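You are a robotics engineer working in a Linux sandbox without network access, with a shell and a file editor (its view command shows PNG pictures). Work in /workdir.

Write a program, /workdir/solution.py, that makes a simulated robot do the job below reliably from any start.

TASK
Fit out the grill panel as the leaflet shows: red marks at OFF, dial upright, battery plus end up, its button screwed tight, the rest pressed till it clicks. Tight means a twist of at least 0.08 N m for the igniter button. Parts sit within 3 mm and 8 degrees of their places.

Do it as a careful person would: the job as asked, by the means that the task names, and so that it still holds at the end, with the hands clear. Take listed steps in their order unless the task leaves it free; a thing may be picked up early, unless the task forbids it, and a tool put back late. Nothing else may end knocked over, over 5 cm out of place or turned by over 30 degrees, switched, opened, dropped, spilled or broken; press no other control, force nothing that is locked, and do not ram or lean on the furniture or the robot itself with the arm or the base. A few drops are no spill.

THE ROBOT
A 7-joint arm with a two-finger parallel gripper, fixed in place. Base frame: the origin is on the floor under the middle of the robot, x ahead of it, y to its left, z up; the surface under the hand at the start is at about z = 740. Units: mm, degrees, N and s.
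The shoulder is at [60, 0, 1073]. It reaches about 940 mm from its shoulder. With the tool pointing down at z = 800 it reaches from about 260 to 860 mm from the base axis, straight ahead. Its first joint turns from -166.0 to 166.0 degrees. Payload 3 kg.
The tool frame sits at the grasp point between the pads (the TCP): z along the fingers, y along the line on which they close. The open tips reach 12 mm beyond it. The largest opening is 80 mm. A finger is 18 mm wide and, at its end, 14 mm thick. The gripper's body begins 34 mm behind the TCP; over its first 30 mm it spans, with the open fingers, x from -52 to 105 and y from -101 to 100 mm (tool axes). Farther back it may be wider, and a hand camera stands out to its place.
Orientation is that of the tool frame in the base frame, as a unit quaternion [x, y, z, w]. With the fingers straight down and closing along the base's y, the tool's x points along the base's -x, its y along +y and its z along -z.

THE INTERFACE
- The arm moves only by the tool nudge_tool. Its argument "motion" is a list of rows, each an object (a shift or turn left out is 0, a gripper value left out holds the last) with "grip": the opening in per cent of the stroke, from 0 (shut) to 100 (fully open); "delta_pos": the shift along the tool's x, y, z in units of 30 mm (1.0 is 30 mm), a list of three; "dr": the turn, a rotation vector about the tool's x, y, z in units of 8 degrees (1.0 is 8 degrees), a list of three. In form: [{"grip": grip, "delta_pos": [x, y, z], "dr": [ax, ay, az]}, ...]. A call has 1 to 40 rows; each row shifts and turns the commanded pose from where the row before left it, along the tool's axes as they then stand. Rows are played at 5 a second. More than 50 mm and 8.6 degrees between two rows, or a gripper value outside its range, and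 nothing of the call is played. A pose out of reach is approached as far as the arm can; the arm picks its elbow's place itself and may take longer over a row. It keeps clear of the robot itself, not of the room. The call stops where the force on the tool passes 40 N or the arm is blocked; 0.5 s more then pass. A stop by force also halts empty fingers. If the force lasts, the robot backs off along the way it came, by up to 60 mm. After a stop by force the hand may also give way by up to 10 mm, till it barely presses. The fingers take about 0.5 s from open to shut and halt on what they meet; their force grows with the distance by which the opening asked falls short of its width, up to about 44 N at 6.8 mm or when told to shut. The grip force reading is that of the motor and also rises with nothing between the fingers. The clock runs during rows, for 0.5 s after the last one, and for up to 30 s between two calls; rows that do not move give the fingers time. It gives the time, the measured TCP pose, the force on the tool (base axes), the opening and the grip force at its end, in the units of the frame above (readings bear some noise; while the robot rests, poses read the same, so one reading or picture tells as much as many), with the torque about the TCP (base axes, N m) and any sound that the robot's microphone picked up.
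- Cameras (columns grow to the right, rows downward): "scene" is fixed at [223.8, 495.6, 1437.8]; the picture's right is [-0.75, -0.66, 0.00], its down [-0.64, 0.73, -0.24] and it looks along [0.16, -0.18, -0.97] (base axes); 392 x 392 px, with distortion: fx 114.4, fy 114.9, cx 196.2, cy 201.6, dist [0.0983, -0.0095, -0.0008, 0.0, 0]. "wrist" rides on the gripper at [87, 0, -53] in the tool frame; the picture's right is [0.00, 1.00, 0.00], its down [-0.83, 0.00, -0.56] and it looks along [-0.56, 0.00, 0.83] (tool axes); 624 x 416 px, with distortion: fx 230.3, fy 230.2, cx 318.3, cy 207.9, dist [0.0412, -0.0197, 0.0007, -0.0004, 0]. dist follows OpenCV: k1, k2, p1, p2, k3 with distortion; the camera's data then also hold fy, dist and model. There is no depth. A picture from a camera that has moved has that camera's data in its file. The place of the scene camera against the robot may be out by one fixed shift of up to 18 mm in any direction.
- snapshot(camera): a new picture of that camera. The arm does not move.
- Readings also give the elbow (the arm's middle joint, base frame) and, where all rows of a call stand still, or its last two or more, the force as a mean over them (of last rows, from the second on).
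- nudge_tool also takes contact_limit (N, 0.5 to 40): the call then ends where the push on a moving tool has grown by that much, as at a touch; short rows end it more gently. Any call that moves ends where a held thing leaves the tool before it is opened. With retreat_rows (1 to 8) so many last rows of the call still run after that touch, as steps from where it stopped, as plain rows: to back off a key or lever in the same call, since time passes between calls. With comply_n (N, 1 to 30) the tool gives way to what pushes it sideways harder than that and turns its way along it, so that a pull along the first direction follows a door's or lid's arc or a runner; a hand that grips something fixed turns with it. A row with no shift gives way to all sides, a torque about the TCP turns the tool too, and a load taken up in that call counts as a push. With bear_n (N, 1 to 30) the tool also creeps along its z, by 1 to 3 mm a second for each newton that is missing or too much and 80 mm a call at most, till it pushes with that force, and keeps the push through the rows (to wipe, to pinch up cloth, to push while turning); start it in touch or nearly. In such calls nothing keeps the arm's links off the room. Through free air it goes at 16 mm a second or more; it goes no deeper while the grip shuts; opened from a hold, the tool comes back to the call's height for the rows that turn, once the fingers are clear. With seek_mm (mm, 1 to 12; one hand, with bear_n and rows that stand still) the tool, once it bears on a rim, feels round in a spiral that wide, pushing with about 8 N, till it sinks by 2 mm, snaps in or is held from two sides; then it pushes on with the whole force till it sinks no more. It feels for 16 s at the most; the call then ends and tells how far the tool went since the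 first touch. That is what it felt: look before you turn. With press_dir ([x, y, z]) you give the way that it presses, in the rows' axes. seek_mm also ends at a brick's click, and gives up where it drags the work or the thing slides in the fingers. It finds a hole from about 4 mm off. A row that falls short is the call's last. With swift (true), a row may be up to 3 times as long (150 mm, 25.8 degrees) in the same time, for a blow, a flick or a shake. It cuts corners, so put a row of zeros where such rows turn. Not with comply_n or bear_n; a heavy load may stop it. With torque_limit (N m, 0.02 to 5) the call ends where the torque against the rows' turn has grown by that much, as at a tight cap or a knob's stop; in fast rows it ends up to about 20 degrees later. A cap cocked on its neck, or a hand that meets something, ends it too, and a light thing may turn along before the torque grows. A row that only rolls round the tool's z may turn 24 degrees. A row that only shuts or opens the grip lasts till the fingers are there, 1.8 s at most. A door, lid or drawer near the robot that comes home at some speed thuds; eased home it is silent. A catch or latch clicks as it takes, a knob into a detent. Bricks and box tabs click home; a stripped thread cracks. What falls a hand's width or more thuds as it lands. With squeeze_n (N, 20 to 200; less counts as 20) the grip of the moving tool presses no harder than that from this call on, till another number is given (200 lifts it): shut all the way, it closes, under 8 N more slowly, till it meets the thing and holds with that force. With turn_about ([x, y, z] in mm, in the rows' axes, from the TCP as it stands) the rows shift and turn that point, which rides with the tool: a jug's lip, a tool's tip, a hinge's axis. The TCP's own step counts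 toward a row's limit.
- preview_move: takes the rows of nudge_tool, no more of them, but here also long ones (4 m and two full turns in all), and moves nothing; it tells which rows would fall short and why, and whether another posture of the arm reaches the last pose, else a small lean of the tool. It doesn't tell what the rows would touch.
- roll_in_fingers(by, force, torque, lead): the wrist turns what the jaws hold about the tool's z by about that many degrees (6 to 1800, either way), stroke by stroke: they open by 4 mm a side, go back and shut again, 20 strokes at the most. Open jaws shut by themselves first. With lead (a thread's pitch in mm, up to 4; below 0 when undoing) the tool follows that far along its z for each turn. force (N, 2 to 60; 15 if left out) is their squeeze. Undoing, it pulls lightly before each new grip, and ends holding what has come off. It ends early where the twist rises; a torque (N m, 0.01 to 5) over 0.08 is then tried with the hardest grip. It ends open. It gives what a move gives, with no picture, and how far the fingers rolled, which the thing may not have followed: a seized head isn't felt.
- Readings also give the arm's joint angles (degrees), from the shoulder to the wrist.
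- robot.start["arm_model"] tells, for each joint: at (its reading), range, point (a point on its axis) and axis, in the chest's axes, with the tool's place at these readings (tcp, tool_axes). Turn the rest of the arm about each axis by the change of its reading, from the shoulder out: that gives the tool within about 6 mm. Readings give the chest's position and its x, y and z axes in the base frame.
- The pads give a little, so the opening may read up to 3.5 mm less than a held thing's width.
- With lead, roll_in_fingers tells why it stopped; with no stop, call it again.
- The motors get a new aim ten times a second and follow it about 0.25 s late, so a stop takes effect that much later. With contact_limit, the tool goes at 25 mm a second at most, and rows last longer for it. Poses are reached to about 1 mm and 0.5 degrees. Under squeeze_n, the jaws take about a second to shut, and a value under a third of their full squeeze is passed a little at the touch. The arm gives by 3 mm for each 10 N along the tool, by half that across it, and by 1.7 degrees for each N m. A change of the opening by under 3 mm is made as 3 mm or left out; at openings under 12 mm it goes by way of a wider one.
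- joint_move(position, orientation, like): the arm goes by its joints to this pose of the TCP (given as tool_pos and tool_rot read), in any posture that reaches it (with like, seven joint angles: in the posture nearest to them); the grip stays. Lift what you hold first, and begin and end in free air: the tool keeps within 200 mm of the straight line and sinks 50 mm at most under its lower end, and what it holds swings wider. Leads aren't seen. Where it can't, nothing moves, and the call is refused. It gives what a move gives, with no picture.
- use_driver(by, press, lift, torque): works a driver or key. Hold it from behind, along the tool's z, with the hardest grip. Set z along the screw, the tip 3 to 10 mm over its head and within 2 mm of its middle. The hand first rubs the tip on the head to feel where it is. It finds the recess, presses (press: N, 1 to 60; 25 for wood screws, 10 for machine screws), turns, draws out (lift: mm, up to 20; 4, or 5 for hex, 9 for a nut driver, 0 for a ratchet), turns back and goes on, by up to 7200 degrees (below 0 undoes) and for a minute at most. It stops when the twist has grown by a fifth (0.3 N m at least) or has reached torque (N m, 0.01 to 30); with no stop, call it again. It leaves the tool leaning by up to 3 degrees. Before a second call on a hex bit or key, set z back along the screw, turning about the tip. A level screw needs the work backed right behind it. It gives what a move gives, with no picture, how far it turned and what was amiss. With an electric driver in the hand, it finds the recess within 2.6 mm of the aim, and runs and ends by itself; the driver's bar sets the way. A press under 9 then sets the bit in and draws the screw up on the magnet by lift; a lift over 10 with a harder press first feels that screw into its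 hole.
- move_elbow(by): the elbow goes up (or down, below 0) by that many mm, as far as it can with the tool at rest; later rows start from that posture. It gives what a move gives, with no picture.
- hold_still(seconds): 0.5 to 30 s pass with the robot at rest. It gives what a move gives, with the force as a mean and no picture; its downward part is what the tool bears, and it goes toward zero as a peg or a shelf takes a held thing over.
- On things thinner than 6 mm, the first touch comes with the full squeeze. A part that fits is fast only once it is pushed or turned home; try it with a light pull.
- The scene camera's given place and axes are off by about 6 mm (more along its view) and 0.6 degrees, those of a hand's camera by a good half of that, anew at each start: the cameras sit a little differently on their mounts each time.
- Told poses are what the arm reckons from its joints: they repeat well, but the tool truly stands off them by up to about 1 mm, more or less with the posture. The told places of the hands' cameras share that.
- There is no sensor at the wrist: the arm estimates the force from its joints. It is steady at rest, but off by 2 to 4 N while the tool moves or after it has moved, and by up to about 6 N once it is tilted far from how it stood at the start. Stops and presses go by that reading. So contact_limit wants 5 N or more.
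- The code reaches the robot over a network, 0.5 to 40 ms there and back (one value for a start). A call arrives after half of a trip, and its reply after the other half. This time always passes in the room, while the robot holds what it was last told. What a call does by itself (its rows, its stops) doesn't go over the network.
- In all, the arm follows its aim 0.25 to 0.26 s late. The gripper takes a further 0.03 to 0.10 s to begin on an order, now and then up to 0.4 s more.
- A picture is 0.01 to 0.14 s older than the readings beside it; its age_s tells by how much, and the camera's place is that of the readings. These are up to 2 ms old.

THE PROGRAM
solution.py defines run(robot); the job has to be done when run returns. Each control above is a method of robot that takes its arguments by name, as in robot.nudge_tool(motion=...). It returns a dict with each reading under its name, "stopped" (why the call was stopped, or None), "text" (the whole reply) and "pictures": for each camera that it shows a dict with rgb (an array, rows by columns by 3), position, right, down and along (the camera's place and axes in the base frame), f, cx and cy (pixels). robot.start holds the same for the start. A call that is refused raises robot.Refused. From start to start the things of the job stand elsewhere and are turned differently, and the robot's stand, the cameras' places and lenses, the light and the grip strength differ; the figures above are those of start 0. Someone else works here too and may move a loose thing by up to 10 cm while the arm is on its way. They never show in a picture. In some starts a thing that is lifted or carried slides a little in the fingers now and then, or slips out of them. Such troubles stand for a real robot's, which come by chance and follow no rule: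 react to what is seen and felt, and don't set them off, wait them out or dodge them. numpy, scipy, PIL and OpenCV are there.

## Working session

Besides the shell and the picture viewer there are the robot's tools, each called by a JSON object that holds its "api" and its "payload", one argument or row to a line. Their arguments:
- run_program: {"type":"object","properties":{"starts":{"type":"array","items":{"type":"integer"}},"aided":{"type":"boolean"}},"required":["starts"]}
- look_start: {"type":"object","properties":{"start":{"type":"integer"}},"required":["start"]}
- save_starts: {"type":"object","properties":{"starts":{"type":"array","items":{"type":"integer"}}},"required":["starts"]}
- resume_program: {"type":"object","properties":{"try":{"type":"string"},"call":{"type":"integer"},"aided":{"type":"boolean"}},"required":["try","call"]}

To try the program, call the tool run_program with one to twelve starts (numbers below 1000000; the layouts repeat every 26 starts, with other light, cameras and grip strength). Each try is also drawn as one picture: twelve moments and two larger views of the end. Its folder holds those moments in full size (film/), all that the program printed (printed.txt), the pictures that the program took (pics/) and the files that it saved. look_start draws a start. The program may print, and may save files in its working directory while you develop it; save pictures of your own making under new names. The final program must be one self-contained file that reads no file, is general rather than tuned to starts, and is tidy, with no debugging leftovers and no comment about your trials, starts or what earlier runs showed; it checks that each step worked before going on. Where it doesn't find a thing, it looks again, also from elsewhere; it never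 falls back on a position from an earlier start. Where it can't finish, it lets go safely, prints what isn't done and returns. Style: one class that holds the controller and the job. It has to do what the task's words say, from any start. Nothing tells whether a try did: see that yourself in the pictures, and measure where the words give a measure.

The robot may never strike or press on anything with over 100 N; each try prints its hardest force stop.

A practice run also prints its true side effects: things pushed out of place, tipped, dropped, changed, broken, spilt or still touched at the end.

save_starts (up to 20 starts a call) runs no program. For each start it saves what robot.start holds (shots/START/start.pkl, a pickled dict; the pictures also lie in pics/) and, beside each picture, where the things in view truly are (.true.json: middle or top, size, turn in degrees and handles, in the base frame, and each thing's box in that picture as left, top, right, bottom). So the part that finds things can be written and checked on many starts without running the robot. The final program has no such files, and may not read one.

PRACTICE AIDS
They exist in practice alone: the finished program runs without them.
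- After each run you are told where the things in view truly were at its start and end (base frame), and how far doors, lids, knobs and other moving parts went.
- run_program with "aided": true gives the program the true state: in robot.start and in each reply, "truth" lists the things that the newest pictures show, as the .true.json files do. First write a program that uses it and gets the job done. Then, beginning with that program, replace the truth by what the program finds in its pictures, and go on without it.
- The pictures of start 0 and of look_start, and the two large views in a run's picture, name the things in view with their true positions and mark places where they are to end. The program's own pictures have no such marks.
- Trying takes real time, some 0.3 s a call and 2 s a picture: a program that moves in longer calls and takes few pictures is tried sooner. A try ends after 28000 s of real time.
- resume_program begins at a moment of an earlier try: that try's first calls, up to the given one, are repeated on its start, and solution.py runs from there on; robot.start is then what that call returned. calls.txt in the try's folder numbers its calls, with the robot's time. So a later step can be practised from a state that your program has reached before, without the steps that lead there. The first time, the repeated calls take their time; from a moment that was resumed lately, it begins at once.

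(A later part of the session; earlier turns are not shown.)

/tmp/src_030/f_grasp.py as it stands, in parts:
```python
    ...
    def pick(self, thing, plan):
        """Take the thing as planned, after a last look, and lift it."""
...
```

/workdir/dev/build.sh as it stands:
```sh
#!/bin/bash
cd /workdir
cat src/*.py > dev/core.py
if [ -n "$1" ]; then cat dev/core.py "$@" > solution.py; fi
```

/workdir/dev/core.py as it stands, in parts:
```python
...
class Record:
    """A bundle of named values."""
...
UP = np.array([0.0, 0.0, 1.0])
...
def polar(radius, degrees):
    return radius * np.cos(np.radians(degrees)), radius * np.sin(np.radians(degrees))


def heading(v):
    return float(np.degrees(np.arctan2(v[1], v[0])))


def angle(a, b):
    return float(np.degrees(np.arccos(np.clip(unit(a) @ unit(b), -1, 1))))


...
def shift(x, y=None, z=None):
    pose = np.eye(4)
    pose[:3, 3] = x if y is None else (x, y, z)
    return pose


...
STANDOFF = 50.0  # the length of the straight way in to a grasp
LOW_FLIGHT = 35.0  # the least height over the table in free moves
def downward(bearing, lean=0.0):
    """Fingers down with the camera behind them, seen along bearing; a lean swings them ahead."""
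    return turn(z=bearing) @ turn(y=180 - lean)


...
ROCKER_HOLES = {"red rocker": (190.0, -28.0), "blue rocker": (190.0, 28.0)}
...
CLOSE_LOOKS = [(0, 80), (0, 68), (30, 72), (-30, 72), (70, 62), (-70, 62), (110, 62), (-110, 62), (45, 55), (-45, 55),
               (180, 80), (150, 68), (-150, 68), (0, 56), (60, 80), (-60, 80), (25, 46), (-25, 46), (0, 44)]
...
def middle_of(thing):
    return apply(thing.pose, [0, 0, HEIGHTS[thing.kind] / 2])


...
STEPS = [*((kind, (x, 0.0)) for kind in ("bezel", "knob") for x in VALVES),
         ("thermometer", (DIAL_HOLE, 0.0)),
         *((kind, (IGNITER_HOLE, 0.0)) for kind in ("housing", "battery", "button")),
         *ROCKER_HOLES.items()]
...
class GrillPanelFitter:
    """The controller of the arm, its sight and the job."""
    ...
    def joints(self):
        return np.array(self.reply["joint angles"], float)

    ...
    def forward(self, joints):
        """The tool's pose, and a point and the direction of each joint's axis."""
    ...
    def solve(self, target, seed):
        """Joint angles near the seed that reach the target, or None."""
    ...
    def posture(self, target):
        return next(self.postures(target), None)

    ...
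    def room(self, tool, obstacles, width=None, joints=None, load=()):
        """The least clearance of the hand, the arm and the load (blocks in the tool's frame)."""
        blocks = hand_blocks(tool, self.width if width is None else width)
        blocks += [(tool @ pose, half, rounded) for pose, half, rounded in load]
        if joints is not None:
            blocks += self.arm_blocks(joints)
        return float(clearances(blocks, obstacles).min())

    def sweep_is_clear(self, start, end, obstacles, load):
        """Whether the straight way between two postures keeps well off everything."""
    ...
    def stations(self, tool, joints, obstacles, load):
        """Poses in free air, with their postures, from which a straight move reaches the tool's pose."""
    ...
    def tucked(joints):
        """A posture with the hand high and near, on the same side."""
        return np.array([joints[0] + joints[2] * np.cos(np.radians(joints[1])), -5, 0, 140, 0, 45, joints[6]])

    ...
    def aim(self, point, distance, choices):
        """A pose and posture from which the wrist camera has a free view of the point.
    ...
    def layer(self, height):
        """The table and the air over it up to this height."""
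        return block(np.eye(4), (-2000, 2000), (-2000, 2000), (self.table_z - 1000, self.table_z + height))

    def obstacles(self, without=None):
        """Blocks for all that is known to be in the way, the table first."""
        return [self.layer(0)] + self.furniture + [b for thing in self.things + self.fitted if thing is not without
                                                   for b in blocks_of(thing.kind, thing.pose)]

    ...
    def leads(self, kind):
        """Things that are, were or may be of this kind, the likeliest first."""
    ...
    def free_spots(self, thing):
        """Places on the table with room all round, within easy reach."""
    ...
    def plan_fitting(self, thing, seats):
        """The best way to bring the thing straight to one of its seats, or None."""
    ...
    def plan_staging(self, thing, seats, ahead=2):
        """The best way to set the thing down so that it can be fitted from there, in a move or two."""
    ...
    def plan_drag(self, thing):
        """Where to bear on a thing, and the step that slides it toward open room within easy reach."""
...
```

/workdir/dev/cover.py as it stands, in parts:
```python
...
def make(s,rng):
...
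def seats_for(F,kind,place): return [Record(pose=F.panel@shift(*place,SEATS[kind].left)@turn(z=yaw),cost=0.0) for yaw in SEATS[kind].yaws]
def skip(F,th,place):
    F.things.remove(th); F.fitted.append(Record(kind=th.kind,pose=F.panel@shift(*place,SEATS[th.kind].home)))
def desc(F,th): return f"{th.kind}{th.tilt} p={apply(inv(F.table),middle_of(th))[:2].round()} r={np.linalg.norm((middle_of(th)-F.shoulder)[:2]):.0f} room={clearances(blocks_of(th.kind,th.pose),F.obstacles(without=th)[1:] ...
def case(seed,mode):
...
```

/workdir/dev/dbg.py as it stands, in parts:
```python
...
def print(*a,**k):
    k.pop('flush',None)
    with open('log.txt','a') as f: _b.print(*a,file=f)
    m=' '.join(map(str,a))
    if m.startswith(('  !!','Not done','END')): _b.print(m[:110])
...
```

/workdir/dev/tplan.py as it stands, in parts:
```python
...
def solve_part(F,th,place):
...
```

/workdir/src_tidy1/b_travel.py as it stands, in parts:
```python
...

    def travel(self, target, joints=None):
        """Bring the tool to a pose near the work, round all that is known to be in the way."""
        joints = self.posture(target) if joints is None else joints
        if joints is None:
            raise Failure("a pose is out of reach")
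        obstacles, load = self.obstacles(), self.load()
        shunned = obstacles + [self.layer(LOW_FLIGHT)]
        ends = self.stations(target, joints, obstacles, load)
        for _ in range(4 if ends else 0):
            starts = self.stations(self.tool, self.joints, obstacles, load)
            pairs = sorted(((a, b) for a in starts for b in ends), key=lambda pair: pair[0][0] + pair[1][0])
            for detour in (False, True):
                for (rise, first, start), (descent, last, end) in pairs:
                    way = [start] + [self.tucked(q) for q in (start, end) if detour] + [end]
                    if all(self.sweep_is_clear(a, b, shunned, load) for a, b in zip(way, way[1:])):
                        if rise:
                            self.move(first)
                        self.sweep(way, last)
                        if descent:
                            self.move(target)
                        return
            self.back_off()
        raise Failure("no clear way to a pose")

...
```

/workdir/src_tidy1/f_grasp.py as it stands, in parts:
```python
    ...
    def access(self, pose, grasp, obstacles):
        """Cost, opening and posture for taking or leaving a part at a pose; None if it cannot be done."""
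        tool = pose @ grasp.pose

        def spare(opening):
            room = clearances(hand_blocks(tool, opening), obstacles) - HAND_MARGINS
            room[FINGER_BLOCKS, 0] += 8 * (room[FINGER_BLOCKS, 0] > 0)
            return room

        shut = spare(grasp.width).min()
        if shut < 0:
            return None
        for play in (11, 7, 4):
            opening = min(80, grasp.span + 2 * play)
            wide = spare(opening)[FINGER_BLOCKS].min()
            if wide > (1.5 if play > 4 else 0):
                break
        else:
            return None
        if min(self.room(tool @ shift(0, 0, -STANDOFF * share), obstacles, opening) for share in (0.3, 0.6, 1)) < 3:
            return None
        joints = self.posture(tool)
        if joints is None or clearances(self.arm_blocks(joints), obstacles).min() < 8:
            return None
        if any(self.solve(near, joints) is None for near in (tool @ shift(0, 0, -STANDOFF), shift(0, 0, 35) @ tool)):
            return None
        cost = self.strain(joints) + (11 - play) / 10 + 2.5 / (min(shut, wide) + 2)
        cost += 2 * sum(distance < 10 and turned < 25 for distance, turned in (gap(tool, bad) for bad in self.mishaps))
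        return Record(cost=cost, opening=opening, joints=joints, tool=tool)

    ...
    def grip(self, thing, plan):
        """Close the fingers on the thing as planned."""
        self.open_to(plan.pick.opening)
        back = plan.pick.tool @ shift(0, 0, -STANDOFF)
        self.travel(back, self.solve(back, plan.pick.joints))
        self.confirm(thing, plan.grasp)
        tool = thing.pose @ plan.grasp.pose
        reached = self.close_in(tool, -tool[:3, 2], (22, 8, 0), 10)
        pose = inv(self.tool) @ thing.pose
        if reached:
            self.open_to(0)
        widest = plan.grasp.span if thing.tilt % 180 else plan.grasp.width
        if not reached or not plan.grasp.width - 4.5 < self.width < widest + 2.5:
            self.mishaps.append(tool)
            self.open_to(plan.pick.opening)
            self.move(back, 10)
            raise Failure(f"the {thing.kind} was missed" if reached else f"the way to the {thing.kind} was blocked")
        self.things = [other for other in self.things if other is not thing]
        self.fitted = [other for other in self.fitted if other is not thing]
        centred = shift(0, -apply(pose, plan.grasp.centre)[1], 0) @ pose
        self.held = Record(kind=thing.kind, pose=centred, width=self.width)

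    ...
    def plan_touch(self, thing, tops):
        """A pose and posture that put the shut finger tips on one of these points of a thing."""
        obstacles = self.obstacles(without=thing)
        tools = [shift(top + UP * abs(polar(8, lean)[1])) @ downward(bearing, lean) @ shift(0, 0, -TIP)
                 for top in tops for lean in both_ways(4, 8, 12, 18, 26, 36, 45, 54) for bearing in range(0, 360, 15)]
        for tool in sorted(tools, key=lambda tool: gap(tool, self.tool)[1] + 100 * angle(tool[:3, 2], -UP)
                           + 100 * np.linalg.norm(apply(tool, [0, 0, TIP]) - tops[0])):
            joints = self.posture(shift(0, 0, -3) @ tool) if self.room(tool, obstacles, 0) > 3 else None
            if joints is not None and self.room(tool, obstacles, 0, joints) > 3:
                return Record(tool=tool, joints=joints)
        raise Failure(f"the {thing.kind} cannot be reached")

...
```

View /workdir/runs/035_start43/film.png

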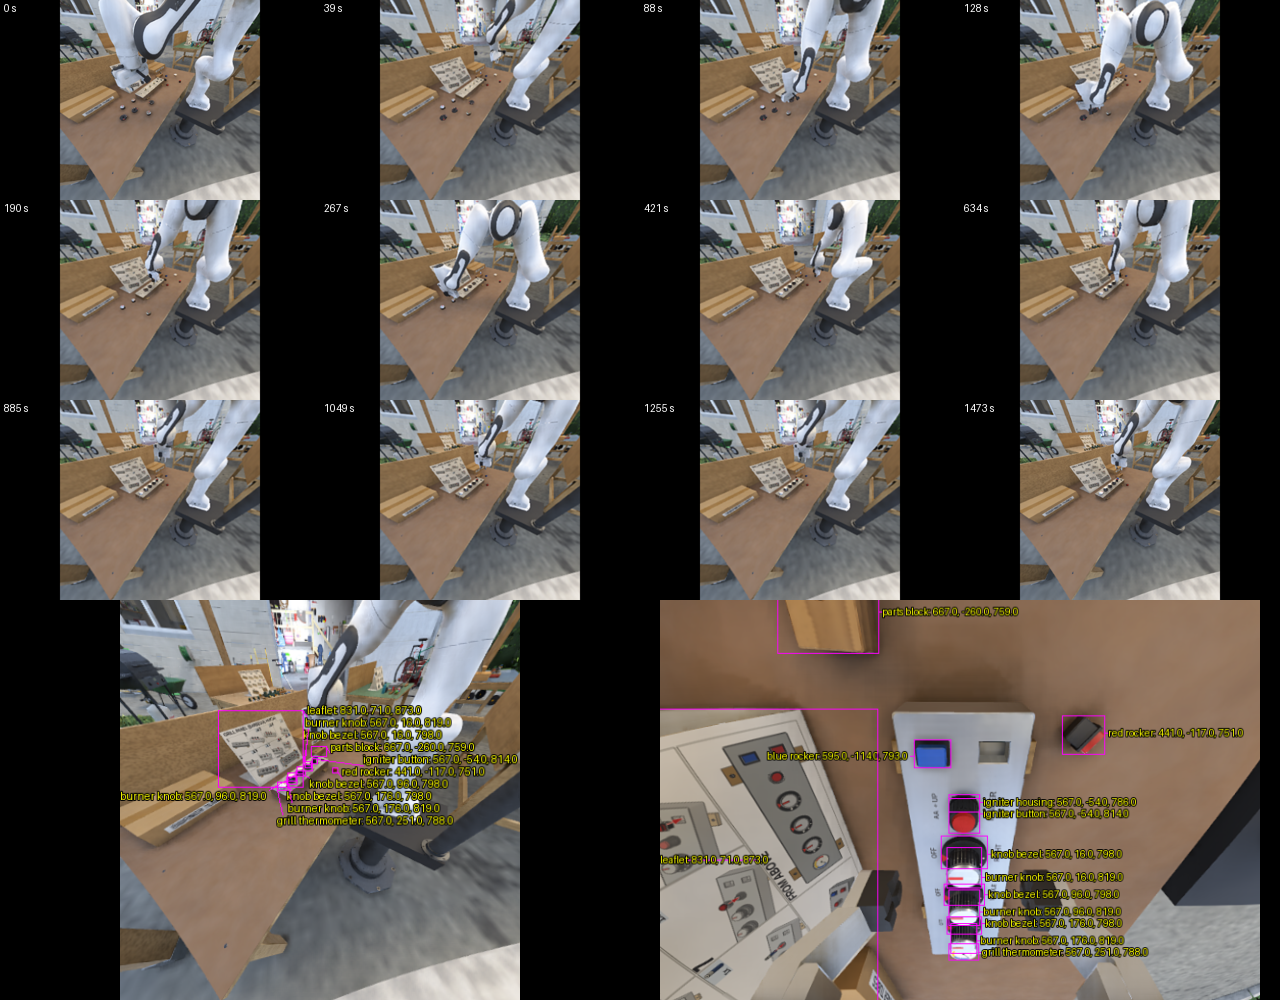

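```bash
cd /workdir && cat dev/tplan.py | cut -c1-220; cat runs/035_start43/pics/392_wrist.json 2>/dev/null | head -c 900; ls runs/035_start43/pics | tail -30 | tr '\n' ' '
```

```text
exec(open('/workdir/dev/off.py').read())
import copy
def world(r,F,V,T):
    F.reply=dict(grip_width=80); F.table_z=F.table[2,3]
    F.furniture=([block(F.table@pose,*ranges) for pose,*ranges in FURNITURE]+[block(F.panel,(-225,225),(-60,60),(-PANEL_SIZE[2],0))]+[block(F.panel,(x-4,x+4),(-4,4),(0,STEM_HEIGHT),True) for x in VALVES])
    import os
    c='/tmp/things_%s.pkl'%r[-2:]
    if not os.path.exists(c): F.explain(V[6:]); pickle.dump([vars(t) for t in F.things],open(c,'wb'))
    F.things=[Record(**d) for d in load(c)]
def solve_part(F,th,place):
    kind=th.kind; out=[]
    seats=[Record(pose=F.panel@shift(*place,SEATS[kind].left)@turn(z=yaw),cost=0.0) for yaw in SEATS[kind].yaws]
    F.dragged_from=[]
    for _ in range(9):
        p=F.plan_fitting(th,seats); L=lambda t:round(angle(t[:3,2],-UP))
        if p:
            out.append(f"fit{L(p.pick.tool)}>{L(p.place.tool)}" if L(p.pick.tool) or p.cost>2 else ''); F.things.remove(th); F.fitted.append(Record(kind=kind,pose=p.goal.pose)); return out
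        p=F.plan_staging(th,seats)
        if not p:
            try: p=F.plan_drag(th)
            except Failure as e: out.append('NONE '+str(e)[-12:]); F.things.remove(th); return out
            out.append(f'DRAG{L(p.tool)}'); th.pose=shift(p.step)@th.pose; continue
        out.append(f"{th.tilt}>{p.goal.tilt}({L(p.pick.tool)}>{L(p.place.tool)} s{round(7*p.goal.cost**.5)})"); th.pose,th.tilt=p.goal.settled,p.goal.tilt
    out.append('LOOP'); return out
if __name__=='__main__':
  for r,F,V,T in dataset():
    if len(sys.argv)>1 and r[-2:] not in sys.argv: continue
    world(r,F,V,T); msg=[]; t0=time.time()
    for kind,place in STEPS:
        L=F.leads(kind)
        if not L: continue
        o=' '.join(solve_part(F,L[0],place)).strip()
        if o: msg.append(kind+': '+o)
    print(r[-2:],f'{time.time()-t0:.0f}s',' | '.join(msg),flush=True)
404_wrist.json 404_wrist.png 413_wrist.json 413_wrist.png 415_wrist.json 415_wrist.png 424_wrist.json 424_wrist.png 426_wrist.json 426_wrist.png 435_wrist.json 435_wrist.png 437_wrist.json 437_wrist.png 446_wrist.json 446_wrist.png 449_wrist.json 449_wrist.png 453_wrist.json 453_wrist.png 466_wrist.json 466_wrist.png 468_wrist.json 468_wrist.png 471_wrist.json 471_wrist.png 478_wrist.json 478_wrist.png 490_wrist.json 490_wrist.png 
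```

```bash
cd /workdir && cat > /tmp/r43.py <<'EOF'
exec(open('/workdir/dev/cover.py').read().split("if __name__=='__main__':")[0])
F=make(17,np.random.default_rng(0))
for kind,place in STEPS[:-2]:
    L=F.leads(kind)
    if L: skip(F,L[0],place)
th=F.leads('red rocker')[0]; print(desc(F,th), th.pose[:3,3])
seats=seats_for(F,'red rocker',ROCKER_HOLES['red rocker'])
print(F.plan_fitting(th,seats))
spots=F.free_spots(th)
p=F.plan_staging(th,seats)
print('pick',p.pick.joints.round(),'lean',angle(p.pick.tool[:3,2],-UP),p.pick.tool.round(2),p.pick.opening, 'place',p.place.joints.round())
F.reply['grip_width']=p.pick.opening
back=p.pick.tool@shift(0,0,-STANDOFF); j=F.solve(back,p.pick.joints); print(j.round())
obs=F.obstacles()
st=F.stations(back,j,obs,[]); print([(l,q.round()) for l,_,q in st])
tool,q0=F.aim(middle_of(th),190,[(heading(middle_of(th)-F.shoulder)+b,s) for b,s in CLOSE_LOOKS]); print('from',q0.round())
sh=obs+[F.layer(LOW_FLIGHT)]
for l,pose,q in st:
    print(l,F.sweep_is_clear(q0,q,sh,[]),F.sweep_is_clear(F.tucked(q),q,sh,[]), round(F.room(pose,sh,joints=q),1), [round(F.room(F.forward(x)[0],sh,joints=x)) for x in np.linspace(q,F.tucked(q),12)])
EOF
OMP_NUM_THREADS=1 python /tmp/r43.py
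```

```text
red rocker81 p=[ 190. -125.] r=399 room=14 [ 453.16 -125.2   749.06]
None
pick [ -99.   54.   62.  154. -138.   50.  111.] lean 30.000000000000004 [[  -0.72    0.56    0.41  435.95]
 [   0.48    0.83   -0.28 -113.59]
 [  -0.5     0.     -0.87  756.89]
 [   0.      0.      0.      1.  ]] 52.7 place [-44.  52.  -0.  88.   0.  91.   0.]
[-112.   57.   73.  162. -133.   55.  103.]
[(30, array([-121.,   67.,   79.,  166., -129.,   63.,   93.])), (30, array([-122.,   69.,   77.,  168., -131.,   65.,   93.])), (30, array([-124.,   69.,   76.,  169., -133.,   64.,   92.])), (70, array([-127.,   77.,   86.,  169., -122.,   71.,   85.])), (100, array([-129.,   79.,   92.,  170., -116.,   74.,   82.])), (160, array([-130.,   81.,  106.,  169., -102.,   77.,   78.]))]
from [-17.  14.  -0. 134.  -0.  56.  -0.]
30 False False 40.3 [40, -16, -55, -79, -88, -84, -71, -44, -3, 47, 111, 188]
30 False False 36.3 [36, -21, -60, -84, -93, -92, -80, -51, -9, 42, 108, 188]
30 False False 31.5 [32, -25, -63, -87, -95, -94, -81, -52, -9, 42, 108, 188]
70 False False 80.3 [80, 14, -33, -66, -83, -91, -88, -65, -20, 31, 101, 188]
100 False False 110.3 [110, 42, -10, -47, -69, -82, -85, -66, -25, 28, 98, 188]
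160 False False 163.2 [163, 99, 42, -4, -36, -55, -69, -60, -25, 27, 97, 188]
```

```bash
cd /workdir && cat > dev/deadend.py <<'EOF'
exec(open('/workdir/dev/cover.py').read().split("if __name__=='__main__':")[0])
def connected(F,tool,joints,width,without):
    F.reply['grip_width']=width
    j=F.solve(tool,joints)
    if j is None: return 'noik'
    obs=F.obstacles(); sh=obs+[F.layer(LOW_FLIGHT)]
    st=F.stations(tool,j,obs,[])
    if not st: return 'nostation'
    return None if any(F.sweep_is_clear(F.tucked(q),q,sh,[]) for _,_,q in st) else 'dead'
def solve_checked(F,th,place,tag):
    kind=th.kind; seats=seats_for(F,kind,place); F.dragged_from=[]; out=[]
    for _ in range(9):
        p=F.plan_fitting(th,seats); last=p is not None
        p=p or F.plan_staging(th,seats)
        if p:
            for nm,a in (('pick',p.pick),('place',p.place)):
                if nm=='place': th.pose=p.goal.pose if last else p.goal.settled; th.tilt=0 if last else p.goal.tilt
                c=connected(F,a.tool@shift(0,0,-STANDOFF),a.joints,a.opening,th)
                odd=abs(a.joints[2])>30 or abs(a.joints[4])>75
                STAT[(odd,c)]=STAT.get((odd,c),0)+1
                if c: print(tag,kind,nm,c,a.joints.round(),'lean',round(angle(a.tool[:3,2],-UP)),flush=True)
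            if last: F.things.remove(th); F.fitted.append(Record(kind=kind,pose=p.goal.pose)); return
            continue
        try: p=F.plan_drag(th)
        except Failure as e: print(tag,'NONE',desc(F,th),flush=True); F.things.remove(th); return
        STAT['drag']=STAT.get('drag',0)+1
        c=connected(F,shift(0,0,35)@p.tool,p.joints,0,th)
        if c: print(tag,kind,'drag',c,p.joints.round(),flush=True)
        th.pose=shift(p.step)@th.pose
    print(tag,'LOOP',kind,flush=True)
STAT={}
if __name__=='__main__':
    t0=time.time()
    for s in range(int(sys.argv[2]),int(sys.argv[3])):
        if sys.argv[1]=='nominal':
            F=make(s%26,np.random.default_rng(s))
            for kind,place in STEPS:
                L=F.leads(kind)
                if L: solve_checked(F,L[0],place,s)
        else:
            c=case(s,sys.argv[1])
            if c: solve_checked(*c,s)
    print(STAT,f'{time.time()-t0:.0f}s')
EOF
export OMP_NUM_THREADS=1; (timeout 570 python dev/deadend.py nominal 0 13 > /tmp/de1.txt 2>&1 &  timeout 570 python dev/deadend.py nominal 13 26 > /tmp/de2.txt 2>&1; wait); cat /tmp/de1.txt /tmp/de2.txt
```

```text
16 red rocker pick dead [ 29.  50. -52. 129.  31.  43. 112.] lean 27
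17 red rocker pick dead [ -99.   54.   62.  154. -138.   50.  111.] lean 30
20 blue rocker place dead [ 44.  50. -56. 152. -23. -19.  96.] lean 34
```

```bash
cd /workdir && cat > /tmp/dip.py <<'EOF'
exec(open('/workdir/dev/cover.py').read().split("if __name__=='__main__':")[0])
F=make(17,np.random.default_rng(0)); F.things=[]; F.furniture=[]; F.reply['grip_width']=50
rng=np.random.default_rng(1)
old=GrillPanelFitter.tucked
def new(q):
    return np.array([heading(F.forward(q)[1][5]-F.shoulder),-5,0,140,0,45,q[6]])
def dip(q,t):
    z=[F.forward(x)[0][2,3] for x in np.linspace(q,t,10)]
    return z[0]-min(z)
for q in ([29,50,-52,129,31,43,112],[-99,54,62,154,-138,50,111],[44,50,-56,152,-23,-19,96]):
    q=np.array(q,float); print(old(q)[0].round(),new(q)[0].round(),round(dip(q,old(q))),round(dip(q,new(q))))
obs=F.obstacles(); sh=obs+[F.layer(LOW_FLIGHT)]
rows=[]; t0=time.time()
while time.time()-t0<200:
    r=rng.uniform(270,620); tool=shift(*(F.shoulder[:2]+polar(r,rng.uniform(-50,50))),760)@downward(rng.uniform(0,360),rng.uniform(-55,55))
    if F.room(tool,obs)<1: continue
    q=F.posture(tool)
    if q is None: rows.append((r,None)); continue
    if not(abs(q[2])>20 or abs(q[4])>75): rows.append((r,'easy')); continue
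    back=tool@shift(0,0,-50); j=F.solve(back,q)
    if j is None: continue
    st=F.stations(back,j,obs,[])
    ok=[any(F.sweep_is_clear(t(x),x,sh,[]) for _,_,x in st) for t in (old,new)]
    rows.append((r,tuple(ok),q,dip(q,new(q))))
from collections import Counter
print(Counter(x[1] for x in rows))
for x in rows:
    if len(x)>2 and not x[1][1]: print('dead',round(x[0]),x[1],x[2].round(),round(x[3]))
print(sorted(round(x[3]) for x in rows if len(x)>2 and x[1][1])[-25:])
EOF
OMP_NUM_THREADS=1 python /tmp/dip.py | head -60
```

```text
-4.0 -22.0 6 6
-63.0 -27.0 42 42
8.0 -21.0 15 15
Counter({'easy': 2171, (True, True): 681, None: 161, (False, False): 114})
dead 326 (False, False) [  50.   17.    6.  161. -127.   42.   -5.] 0
dead 366 (False, False) [ 14.  32. -50. 159. -13.   2. 109.] 0
dead 428 (False, False) [114.  44. -53. 152. -17.  -4. 104.] 8
dead 361 (False, False) [  44.   48.  -26.  156.   65.  -27. -140.] 33
dead 349 (False, False) [-122.   43.   55.  155. -150.   27.  102.] 20
dead 426 (False, False) [ 12.  33. -41. 142.  28.  25. 112.] 0
dead 285 (False, False) [-36.  13.  -3. 162. 126.  25.   8.] 0
dead 375 (False, False) [ 67.  39. -53. 146.  40.  33. 112.] 6
dead 310 (False, False) [ -30.   15.  -10.  162.  144.   34. -173.] 0
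dead 398 (False, False) [ 71.  39. -51. 152.  -7.  11. 112.] 6
dead 340 (False, False) [ 60.  25. -45. 164. -17.  -3. 105.] 0
dead 281 (False, False) [ 31.  14.  -1. 162. 120.  20.  11.] 0
dead 320 (False, False) [ 85.  41. -57. 153.  44.  35. 112.] 12
dead 330 (False, False) [ 42.  27. -37. 160.  56.   5.  57.] 1
dead 303 (False, False) [ 56.  22. -25. 163.  64.   1.  47.] 0
dead 375 (False, False) [ 113.   55.  -30.  155.   63.  -27. -134.] 48
dead 287 (False, False) [ 82.  20. -36. 166.  42.   9. -74.] 0
dead 299 (False, False) [ 75.  34. -53. 160.  34.  24. 112.] 8
dead 280 (False, False) [ -53.   15.    5.  160. -136.   15.  -15.] 0
dead 443 (False, False) [ 56.  47. -55. 152. -23. -15.  97.] 9
dead 413 (False, False) [ 38.  35. -45. 146.  11.  21. 110.] 0
dead 310 (False, False) [123.  34. -52. 160.  24.  20. 112.] 8
dead 301 (False, False) [ -3.  15.  -4. 162. 113.  37.   6.] 0
dead 325 (False, False) [ -8.  20. -23. 161.  53.   4.  61.] 0
dead 396 (False, False) [ 53.  39. -54. 157. -28. -13. 101.] 3
dead 365 (False, False) [ 68.  26. -40. 153.  37.  18. 111.] 0
dead 276 (False, False) [  5.  30.   2. 149. 120. -22.  -1.] 0
dead 411 (False, False) [ 35.  40. -52. 152. -18.   4. 112.] 5
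dead 413 (False, False) [ -86.   51.   56.  148. -150.   32.  102.] 31
dead 286 (False, False) [ 71.  45. -55. 161.  37.  25. 104.] 27
dead 343 (False, False) [ 34.  20.  -9. 162. 133.  55.   1.] 0
dead 284 (False, False) [ 29.  19. -28. 166.  56.   4.  81.] 0
dead 304 (False, False) [134.  43. -58. 155.  43.  36. 112.] 17
dead 591 (False, False) [ -21.   70.   43.  118.  -77.  -10. -192.] 33
dead 303 (False, False) [  53.   26.   -1.  157.   89.  -17. -169.] 0
dead 360 (False, False) [  30.   34.   -6.  150.   84.  -25. -171.] 0
dead 271 (False, False) [ 63.  23. -41. 167.  52.  10.  95.] 1
dead 296 (False, False) [ 21.  21. -37. 164.  44.   9. -82.] 0
dead 311 (False, False) [ -19.   23.   20.  162.   68.  -18. -178.] 0
dead 305 (False, False) [ 45.  30. -51. 164.  14.  12. 112.] 5
dead 398 (False, False) [ -72.   55.   62.  154. -143.   49.  108.] 47
dead 406 (False, False) [ 24.  39. -49. 144.  17.  26. 111.] 4
dead 289 (False, False) [ -24.   14.   -1.  162.  109.   24. -170.] 0
dead 363 (False, False) [ 90.  30. -45. 153.  21.  18. 110.] 0
dead 392 (False, False) [ 72.  49. -55. 141.  26.  38. 112.] 16
dead 374 (False, False) [113.  52. -56. 163. -16. -25.  97.] 28
dead 367 (False, False) [115.  34. -48. 152.  20.  21. 110.] 2
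dead 294 (False, False) [ -42.   14.    5.  160. -136.   22.  -11.] 0
dead 297 (False, False) [ -29.   14.    9.  161. -142.   26.   -9.] 0
dead 389 (False, False) [ 29.  37. -52. 155. -15.   4. 112.] 4
dead 314 (False, False) [ 18.  15.  -8. 162. 137.  35.   6.] 0
dead 368 (False, False) [ 55.  45. -55. 147.  25.  33. 112.] 15
dead 345 (False, False) [106.  35. -52. 163.  -5.  -0. 106.] 6
dead 304 (False, False) [ -18.   15.   -1.  160.  105.   24. -167.] 0
dead 297 (False, False) [  -5.   14.   -3.  160.  127.   22. -168.] 0
dead 437 (False, False) [ 43.  44. -53. 151. -18.  -4. 103.] 8
```

```bash
cd /workdir && python - <<'EOF'
def sub(f,a,b):
    s=open('src/'+f).read(); assert s.count(a)==1,(f,a,s.count(a))
    open('src/'+f,'w').write(s.replace(a,b))
T='b_travel.py'; G='f_grasp.py'
sub(T,'''    def travel(self, target, joints=None):
''','''    def has_way(self, tool, seed, obstacles):
        """Whether the arm can get to and from a pose in a posture near the seed; an awkward one may be a dead end."""
        joints = self.solve(tool, seed)
        if joints is None or abs(joints[2]) < 20 and abs(joints[4]) < 75:
            return joints is not None
        return any(self.sweep_is_clear(self.tucked(posture), posture, obstacles + [self.layer(LOW_FLIGHT + 5)], [])
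                   for _, _, posture in self.stations(tool, joints, obstacles, []))

    def travel(self, target, joints=None):
''')
sub(G,'''        if any(self.solve(near, joints) is None for near in (tool @ shift(0, 0, -STANDOFF), shift(0, 0, 35) @ tool)):
            return None
''','''        lifted, back = shift(0, 0, 35) @ tool, tool @ shift(0, 0, -STANDOFF)
        if self.solve(lifted, joints) is None or not self.has_way(back, joints, obstacles):
            return None
''')
sub(G,'''        self.travel(back, self.solve(back, plan.pick.joints))
''','''        try:
            self.travel(back, self.solve(back, plan.pick.joints))
        except Failure:
            self.mishaps.append(plan.pick.tool)
            raise
''')
sub(G,'''            if joints is not None and self.room(tool, obstacles, 0, joints) > 3:
''','''            if (joints is not None and self.room(tool, obstacles, 0, joints) > 3
                    and self.has_way(shift(0, 0, 35) @ tool, joints, obstacles)):
''')
EOF
dev/build.sh; awk 'length>120 {print FILENAME":"FNR}' src/*.py
export OMP_NUM_THREADS=1; (python dev/deadend.py nominal 13 26 > /tmp/de2.txt 2>&1 &  python dev/deadend.py nominal 0 13 > /tmp/de1.txt 2>&1; wait); cat /tmp/de1.txt /tmp/de2.txt
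```

```text
Still running in the background as job /tmp/bash_jobs.1000/806849bf289a (pid 8321).
```

```bash
cat /tmp/de1.txt /tmp/de2.txt; ps aux | grep -E "deadend|python" | grep -v grep | cut -c1-150; uptime
```

```text
 13:13:30 up 15:07,  0 users,  load average: 2.06, 1.98, 1.53
```

```bash
cd /workdir; cat /tmp/bash_jobs.1000/806849bf289a/stdout; export OMP_NUM_THREADS=1; cat > /tmp/r43b.py <<'EOF'
exec(open('/workdir/dev/cover.py').read().split("if __name__=='__main__':")[0])
for s in (16,17,20):
    F=make(s,np.random.default_rng(0))
    for kind,place in STEPS[:-2]:
        L=F.leads(kind)
        if L: skip(F,L[0],place)
    for kind,place in STEPS[-2:]:
        L=F.leads(kind); t0=time.time()
        if L: print(s,desc(F,L[0]),solve_part(F,L[0],place),f'{time.time()-t0:.0f}s')
EOF
python /tmp/r43b.py
```

```text
{(np.False_, None): 418, (np.True_, None): 10, 'drag': 3} 1188s
{(np.False_, None): 418, (np.True_, None): 12, 'drag': 1} 1305s
16 red rocker81 p=[ 303. -102.] r=457 room=67 ['81>0(18>51 s12)', ''] 11s
16 blue rocker81 p=[ 123. -219.] r=269 room=110 ['81>0(45>32 s4)', ''] 8s
17 red rocker81 p=[ 190. -125.] r=399 room=14 ['81>0(24>49 s8)', ''] 7s
17 blue rocker81 p=[405.  15.] r=618 room=38 ['81>0(27>50 s4)', ''] 7s
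20 red rocker81 p=[331. -42.] r=598 room=90 ['81>81(0>0 s0)', '81>0(45>32 s4)', ''] 15s
20 blue rocker81 p=[  20. -154.] r=447 room=76 ['81>81(0>0 s0)', '81>0(39>34 s8)', ''] 40s
```

```bash
cd /workdir; export OMP_NUM_THREADS=1; (python dev/deadend.py move 0 130 > /tmp/de1.txt 2>&1 &  python dev/deadend.py drop 0 90 > /tmp/de2.txt 2>&1; wait); cat /tmp/de1.txt /tmp/de2.txt
```

```text
Still running in the background as job /tmp/bash_jobs.1000/e14e527bd8cd (pid 8713).
```

```bash
cat /tmp/de1.txt; echo ---; cat /tmp/de2.txt
```

```text
13 NONE red rocker81 p=[466. 157.] r=917 room=29
15 NONE battery90 p=[344. 170.] r=840 room=11
64 NONE thermometer0 p=[291. 258.] r=887 room=33
{(np.False_, None): 343, (np.True_, None): 9, 'drag': 7} 1162s
---
15 NONE battery90 p=[361. 170.] r=849 room=7
```

```bash
cd /workdir && dev/build.sh && cp dev/core.py solution.py && python -c "import solution; print('ok')" && rm -rf src_tidy1 && cp -r src src_tidy2
```

```text
ok
```

{"api": "run_program", "payload": {
  "starts": [69,49,42,72,54,55],
  "aided": false
}}

```text
start 69: the program ran to its end; ended at 1017 s after 469 calls; force stops 0; side effects: none; picture: runs/036_start69/film.png
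truly, at the start (base frame, mm): knob bezel middle [494.0, 431.0, 747.0], turned 150.0 degrees; knob bezel middle [422.0, 262.0, 747.0], turned -37.0 degrees; knob bezel middle [515.0, 536.0, 747.0], turned 64.0 degrees; igniter battery middle [665.0, -300.0, 785.0], turned -93.0 degrees; burner knob middle [597.0, 350.0, 754.0], turned 106.0 degrees; burner knob middle [610.0, 470.0, 754.0], turned -142.0 degrees; burner knob middle [357.0, 388.0, 754.0], turned 179.0 degrees; grill thermometer middle [447.0, -386.0, 763.0], turned 121.0 degrees; igniter housing middle [534.0, -218.0, 754.0], turned -31.0 degrees; igniter button middle [327.0, -289.0, 754.0], turned -53.0 degrees; blue rocker middle [580.0, -332.0, 751.0], turned -20.0 degrees; red rocker middle [441.0, -117.0, 751.0], turned -34.0 degrees; parts block middle [667.0, -260.0, 759.0], turned -93.0 degrees
truly, at the end (base frame, mm): knob bezel middle [567.0, 96.0, 798.0], turned -90.0 degrees; knob bezel middle [567.0, 176.0, 798.0], turned -90.0 degrees; knob bezel middle [567.0, 16.0, 798.0], turned -91.0 degrees; burner knob middle [567.0, 96.0, 819.0], turned -90.0 degrees; burner knob middle [567.0, 16.0, 819.0], turned -90.0 degrees; burner knob middle [567.0, 176.0, 819.0], turned -88.0 degrees; grill thermometer middle [567.0, 251.0, 787.0], turned -90.0 degrees; igniter housing middle [567.0, -54.0, 786.0], turned 0.0 degrees; igniter button middle [567.0, -54.0, 814.0], turned -7.0 degrees; blue rocker middle [595.0, -114.0, 793.0], turned 90.0 degrees; red rocker middle [539.0, -114.0, 793.0], turned 90.0 degrees; parts block middle [667.0, -260.0, 759.0], turned -93.0 degrees; leaflet middle [831.0, 71.0, 873.0], turned -90.0 degrees

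start 49: the program ran to its end; ended at 1065 s after 470 calls; force stops 0; side effects: none; picture: runs/036_start49/film.png
truly, at the start (base frame, mm): knob bezel middle [532.0, 249.0, 747.0], turned -126.0 degrees; knob bezel middle [402.0, 21.0, 747.0], turned 177.0 degrees; knob bezel middle [658.0, 161.0, 747.0], turned -144.0 degrees; igniter battery middle [639.0, -416.0, 785.0], turned -102.0 degrees; burner knob middle [426.0, 281.0, 754.0], turned -45.0 degrees; burner knob middle [339.0, 112.0, 754.0], turned 26.0 degrees; burner knob middle [473.0, 316.0, 754.0], turned 39.0 degrees; grill thermometer middle [489.0, -453.0, 763.0], turned -60.0 degrees; igniter housing middle [441.0, -77.0, 754.0], turned 58.0 degrees; igniter button middle [540.0, -560.0, 754.0], turned 91.0 degrees; blue rocker middle [380.0, -129.0, 751.0], turned -98.0 degrees; red rocker middle [421.0, -215.0, 751.0], turned 168.0 degrees
truly, at the end (base frame, mm): knob bezel middle [567.0, 34.0, 798.0], turned -90.0 degrees; knob bezel middle [567.0, -126.0, 798.0], turned -90.0 degrees; knob bezel middle [567.0, -46.0, 798.0], turned -90.0 degrees; burner knob middle [567.0, -46.0, 819.0], turned -90.0 degrees; burner knob middle [567.0, -126.0, 819.0], turned -90.0 degrees; burner knob middle [567.0, 34.0, 819.0], turned -88.0 degrees; grill thermometer middle [567.0, 109.0, 787.0], turned -90.0 degrees; igniter housing middle [567.0, -196.0, 786.0], turned 0.0 degrees; igniter button middle [567.0, -196.0, 814.0], turned 77.0 degrees; blue rocker middle [595.0, -256.0, 793.0], turned -90.0 degrees; red rocker middle [539.0, -256.0, 793.0], turned -90.0 degrees; parts block middle [647.0, -377.0, 759.0], turned -102.0 degrees; leaflet middle [831.0,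 -71.0, 873.0], turned -90.0 degrees

start 42: the program ran to its end; ended at 1034 s after 459 calls; force stops 1, the hardest at 40 N; side effects: none; picture: runs/036_start42/film.png
truly, at the start (base frame, mm): knob bezel middle [456.0, 384.0, 747.0], turned -133.0 degrees; knob bezel middle [344.0, 93.0, 747.0], turned 70.0 degrees; knob bezel middle [397.0, 273.0, 747.0], turned 179.0 degrees; igniter battery middle [622.0, -365.0, 785.0], turned -112.0 degrees; burner knob middle [694.0, 328.0, 754.0], turned 33.0 degrees; burner knob middle [606.0, 366.0, 754.0], turned -144.0 degrees; burner knob middle [538.0, 336.0, 754.0], turned 52.0 degrees; grill thermometer middle [680.0, -231.0, 763.0], turned 37.0 degrees; igniter housing middle [510.0, -303.0, 754.0], turned 150.0 degrees; igniter button middle [538.0, -417.0, 754.0], turned -100.0 degrees; blue rocker middle [315.0, -85.0, 751.0], turned -174.0 degrees; red rocker middle [432.0, -264.0, 751.0], turned -158.0 degrees; leaflet middle [795.0, 36.0, 873.0], turned -90.0 degrees
truly, at the end (base frame, mm): knob bezel middle [532.0, 140.0, 798.0], turned -90.0 degrees; knob bezel middle [532.0, -20.0, 798.0], turned -90.0 degrees; knob bezel middle [531.0, 61.0, 798.0], turned -90.0 degrees; burner knob middle [532.0, -20.0, 819.0], turned -92.0 degrees; burner knob middle [532.0, 60.0, 819.0], turned -88.0 degrees; burner knob middle [532.0, 140.0, 819.0], turned -90.0 degrees; grill thermometer middle [532.0, 215.0, 788.0], turned -90.0 degrees; igniter housing middle [532.0, -90.0, 786.0], turned -90.0 degrees; igniter button middle [532.0, -90.0, 814.0], turned -56.0 degrees; blue rocker middle [560.0, -150.0, 793.0], turned 90.0 degrees; red rocker middle [504.0, -150.0,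 793.0], turned -90.0 degrees; parts block middle [637.0, -328.0, 759.0], turned -112.0 degrees; leaflet middle [795.0, 36.0, 873.0], turned -90.0 degrees

start 72: the program ran to its end; ended at 1039 s after 462 calls; force stops 0; side effects: none; picture: runs/036_start72/film.png
truly, at the start (base frame, mm): knob bezel middle [851.0, -40.0, 747.0], turned 83.0 degrees; knob bezel middle [523.0, -224.0, 747.0], turned 32.0 degrees; knob bezel middle [862.0, -179.0, 747.0], turned -57.0 degrees; igniter battery middle [393.0, -695.0, 785.0], turned -140.0 degrees; burner knob middle [616.0, -6.0, 754.0], turned -67.0 degrees; burner knob middle [578.0, -111.0, 754.0], turned 113.0 degrees; burner knob middle [782.0, -261.0, 754.0], turned 155.0 degrees; grill thermometer middle [216.0, -493.0, 763.0], turned 27.0 degrees; igniter housing middle [385.0, -344.0, 754.0], turned -49.0 degrees; igniter button middle [414.0, -561.0, 754.0], turned 56.0 degrees; blue rocker middle [427.0, -255.0, 751.0], turned 149.0 degrees; red rocker middle [286.0, -554.0, 751.0], turned 136.0 degrees
truly, at the end (base frame, mm): knob bezel middle [569.0, -334.0, 798.0], turned -135.0 degrees; knob bezel middle [625.0, -277.0, 798.0], turned -135.0 degrees; knob bezel middle [512.0, -390.0, 798.0], turned -135.0 degrees; burner knob middle [625.0, -277.0, 819.0], turned -136.0 degrees; burner knob middle [569.0, -334.0, 819.0], turned -135.0 degrees; burner knob middle [512.0, -390.0, 819.0], turned -133.0 degrees; grill thermometer middle [678.0, -224.0, 787.0], turned -134.0 degrees; igniter housing middle [462.0, -440.0, 786.0], turned -135.0 degrees; igniter button middle [462.0, -440.0, 814.0], turned 55.0 degrees; blue rocker middle [440.0, -502.0, 793.0],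 turned -135.0 degrees; red rocker middle [400.0, -462.0, 793.0], turned -135.0 degrees; parts block middle [424.0, -670.0, 759.0], turned -140.0 degrees; leaflet middle [737.0, -538.0, 873.0], turned -135.0 degrees

start 54: the program ran to its end; ended at 999 s after 465 calls; force stops 0; side effects: none; picture: runs/036_start54/film.png
truly, at the start (base frame, mm): knob bezel middle [120.0, 568.0, 747.0], turned -25.0 degrees; knob bezel middle [354.0, 502.0, 747.0], turned -110.0 degrees; knob bezel middle [396.0, 739.0, 747.0], turned -10.0 degrees; igniter battery middle [815.0, 314.0, 785.0], turned -83.0 degrees; burner knob middle [249.0, 620.0, 754.0], turned -145.0 degrees; burner knob middle [261.0, 684.0, 754.0], turned -79.0 degrees; burner knob middle [276.0, 751.0, 754.0], turned -69.0 degrees; grill thermometer middle [609.0, 58.0, 763.0], turned 66.0 degrees; igniter housing middle [786.0, 168.0, 754.0], turned 13.0 degrees; igniter button middle [586.0, 203.0, 754.0], turned -87.0 degrees; blue rocker middle [539.0, 277.0, 751.0], turned 128.0 degrees; red rocker middle [467.0, 366.0, 751.0], turned 41.0 degrees
truly, at the end (base frame, mm): knob bezel middle [427.0, 575.0, 798.0], turned -45.0 degrees; knob bezel middle [483.0, 519.0, 798.0], turned -46.0 degrees; knob bezel middle [540.0, 462.0, 798.0], turned -45.0 degrees; burner knob middle [427.0, 575.0, 819.0], turned -45.0 degrees; burner knob middle [483.0, 519.0, 819.0], turned -45.0 degrees; burner knob middle [540.0, 462.0, 819.0], turned -45.0 degrees; grill thermometer middle [374.0, 628.0, 787.0], turned -45.0 degrees; igniter housing middle [589.0, 413.0, 786.0], turned -45.0 degrees; igniter button middle [589.0, 413.0, 814.0], turned -45.0 degrees; blue rocker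 middle [652.0, 390.0, 793.0], turned 135.0 degrees; red rocker middle [612.0, 350.0, 793.0], turned 135.0 degrees; parts block middle [810.0, 354.0, 759.0], turned -83.0 degrees; leaflet middle [688.0, 687.0, 873.0], turned -45.0 degrees

start 55: the program ran to its end; ended at 1416 s after 613 calls; force stops 0; side effects: none; picture: runs/036_start55/film.png
truly, at the start (base frame, mm): knob bezel middle [267.0, 417.0, 747.0], turned -143.0 degrees; knob bezel middle [239.0, 615.0, 747.0], turned -5.0 degrees; knob bezel middle [265.0, 764.0, 747.0], turned -165.0 degrees; igniter battery middle [745.0, 212.0, 785.0], turned -17.0 degrees; burner knob middle [125.0, 586.0, 754.0], turned -60.0 degrees; burner knob middle [118.0, 742.0, 754.0], turned -147.0 degrees; burner knob middle [337.0, 698.0, 754.0], turned 177.0 degrees; grill thermometer middle [699.0, 356.0, 763.0], turned 96.0 degrees; igniter housing middle [681.0, 134.0, 754.0], turned -46.0 degrees; igniter button middle [615.0, 22.0, 754.0], turned -23.0 degrees; blue rocker middle [531.0, 120.0, 751.0], turned -179.0 degrees; red rocker middle [356.0, 431.0, 751.0], turned -24.0 degrees; parts block middle [707.0, 224.0, 759.0], turned -17.0 degrees
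truly, at the end (base frame, mm): knob bezel middle [377.0, 525.0, 798.0], turned -45.0 degrees; knob bezel middle [433.0, 469.0, 798.0], turned -45.0 degrees; knob bezel middle [491.0, 412.0, 798.0], turned -45.0 degrees; burner knob middle [377.0, 525.0, 819.0], turned -46.0 degrees; burner knob middle [433.0, 469.0, 819.0], turned -46.0 degrees; burner knob middle [490.0, 412.0, 819.0], turned -45.0 degrees; grill thermometer middle [324.0, 578.0, 787.0], turned -45.0 degrees; igniter housing middle [539.0, 363.0, 786.0], turned 45.0 degrees; igniter button middle [539.0, 363.0, 814.0], turned 25.0 degrees; blue rocker middle [602.0, 340.0, 793.0], turned -45.0 degrees; red rocker middle [562.0, 300.0, 793.0], turned -45.0 degrees; parts block middle [707.0, 224.0, 759.0], turned -17.0 degrees; leaflet middle [638.0, 637.0, 873.0], turned -45.0 degrees
```

```bash
cat /tmp/de2.txt; cd /workdir; cat runs/036_start*/printed.txt | head; cmp solution.py runs/036_start55/solution.py && echo same
```

```text
15 NONE battery90 p=[361. 170.] r=849 room=7
{(np.False_, None): 363, (np.True_, None): 43} 2399s
same
```

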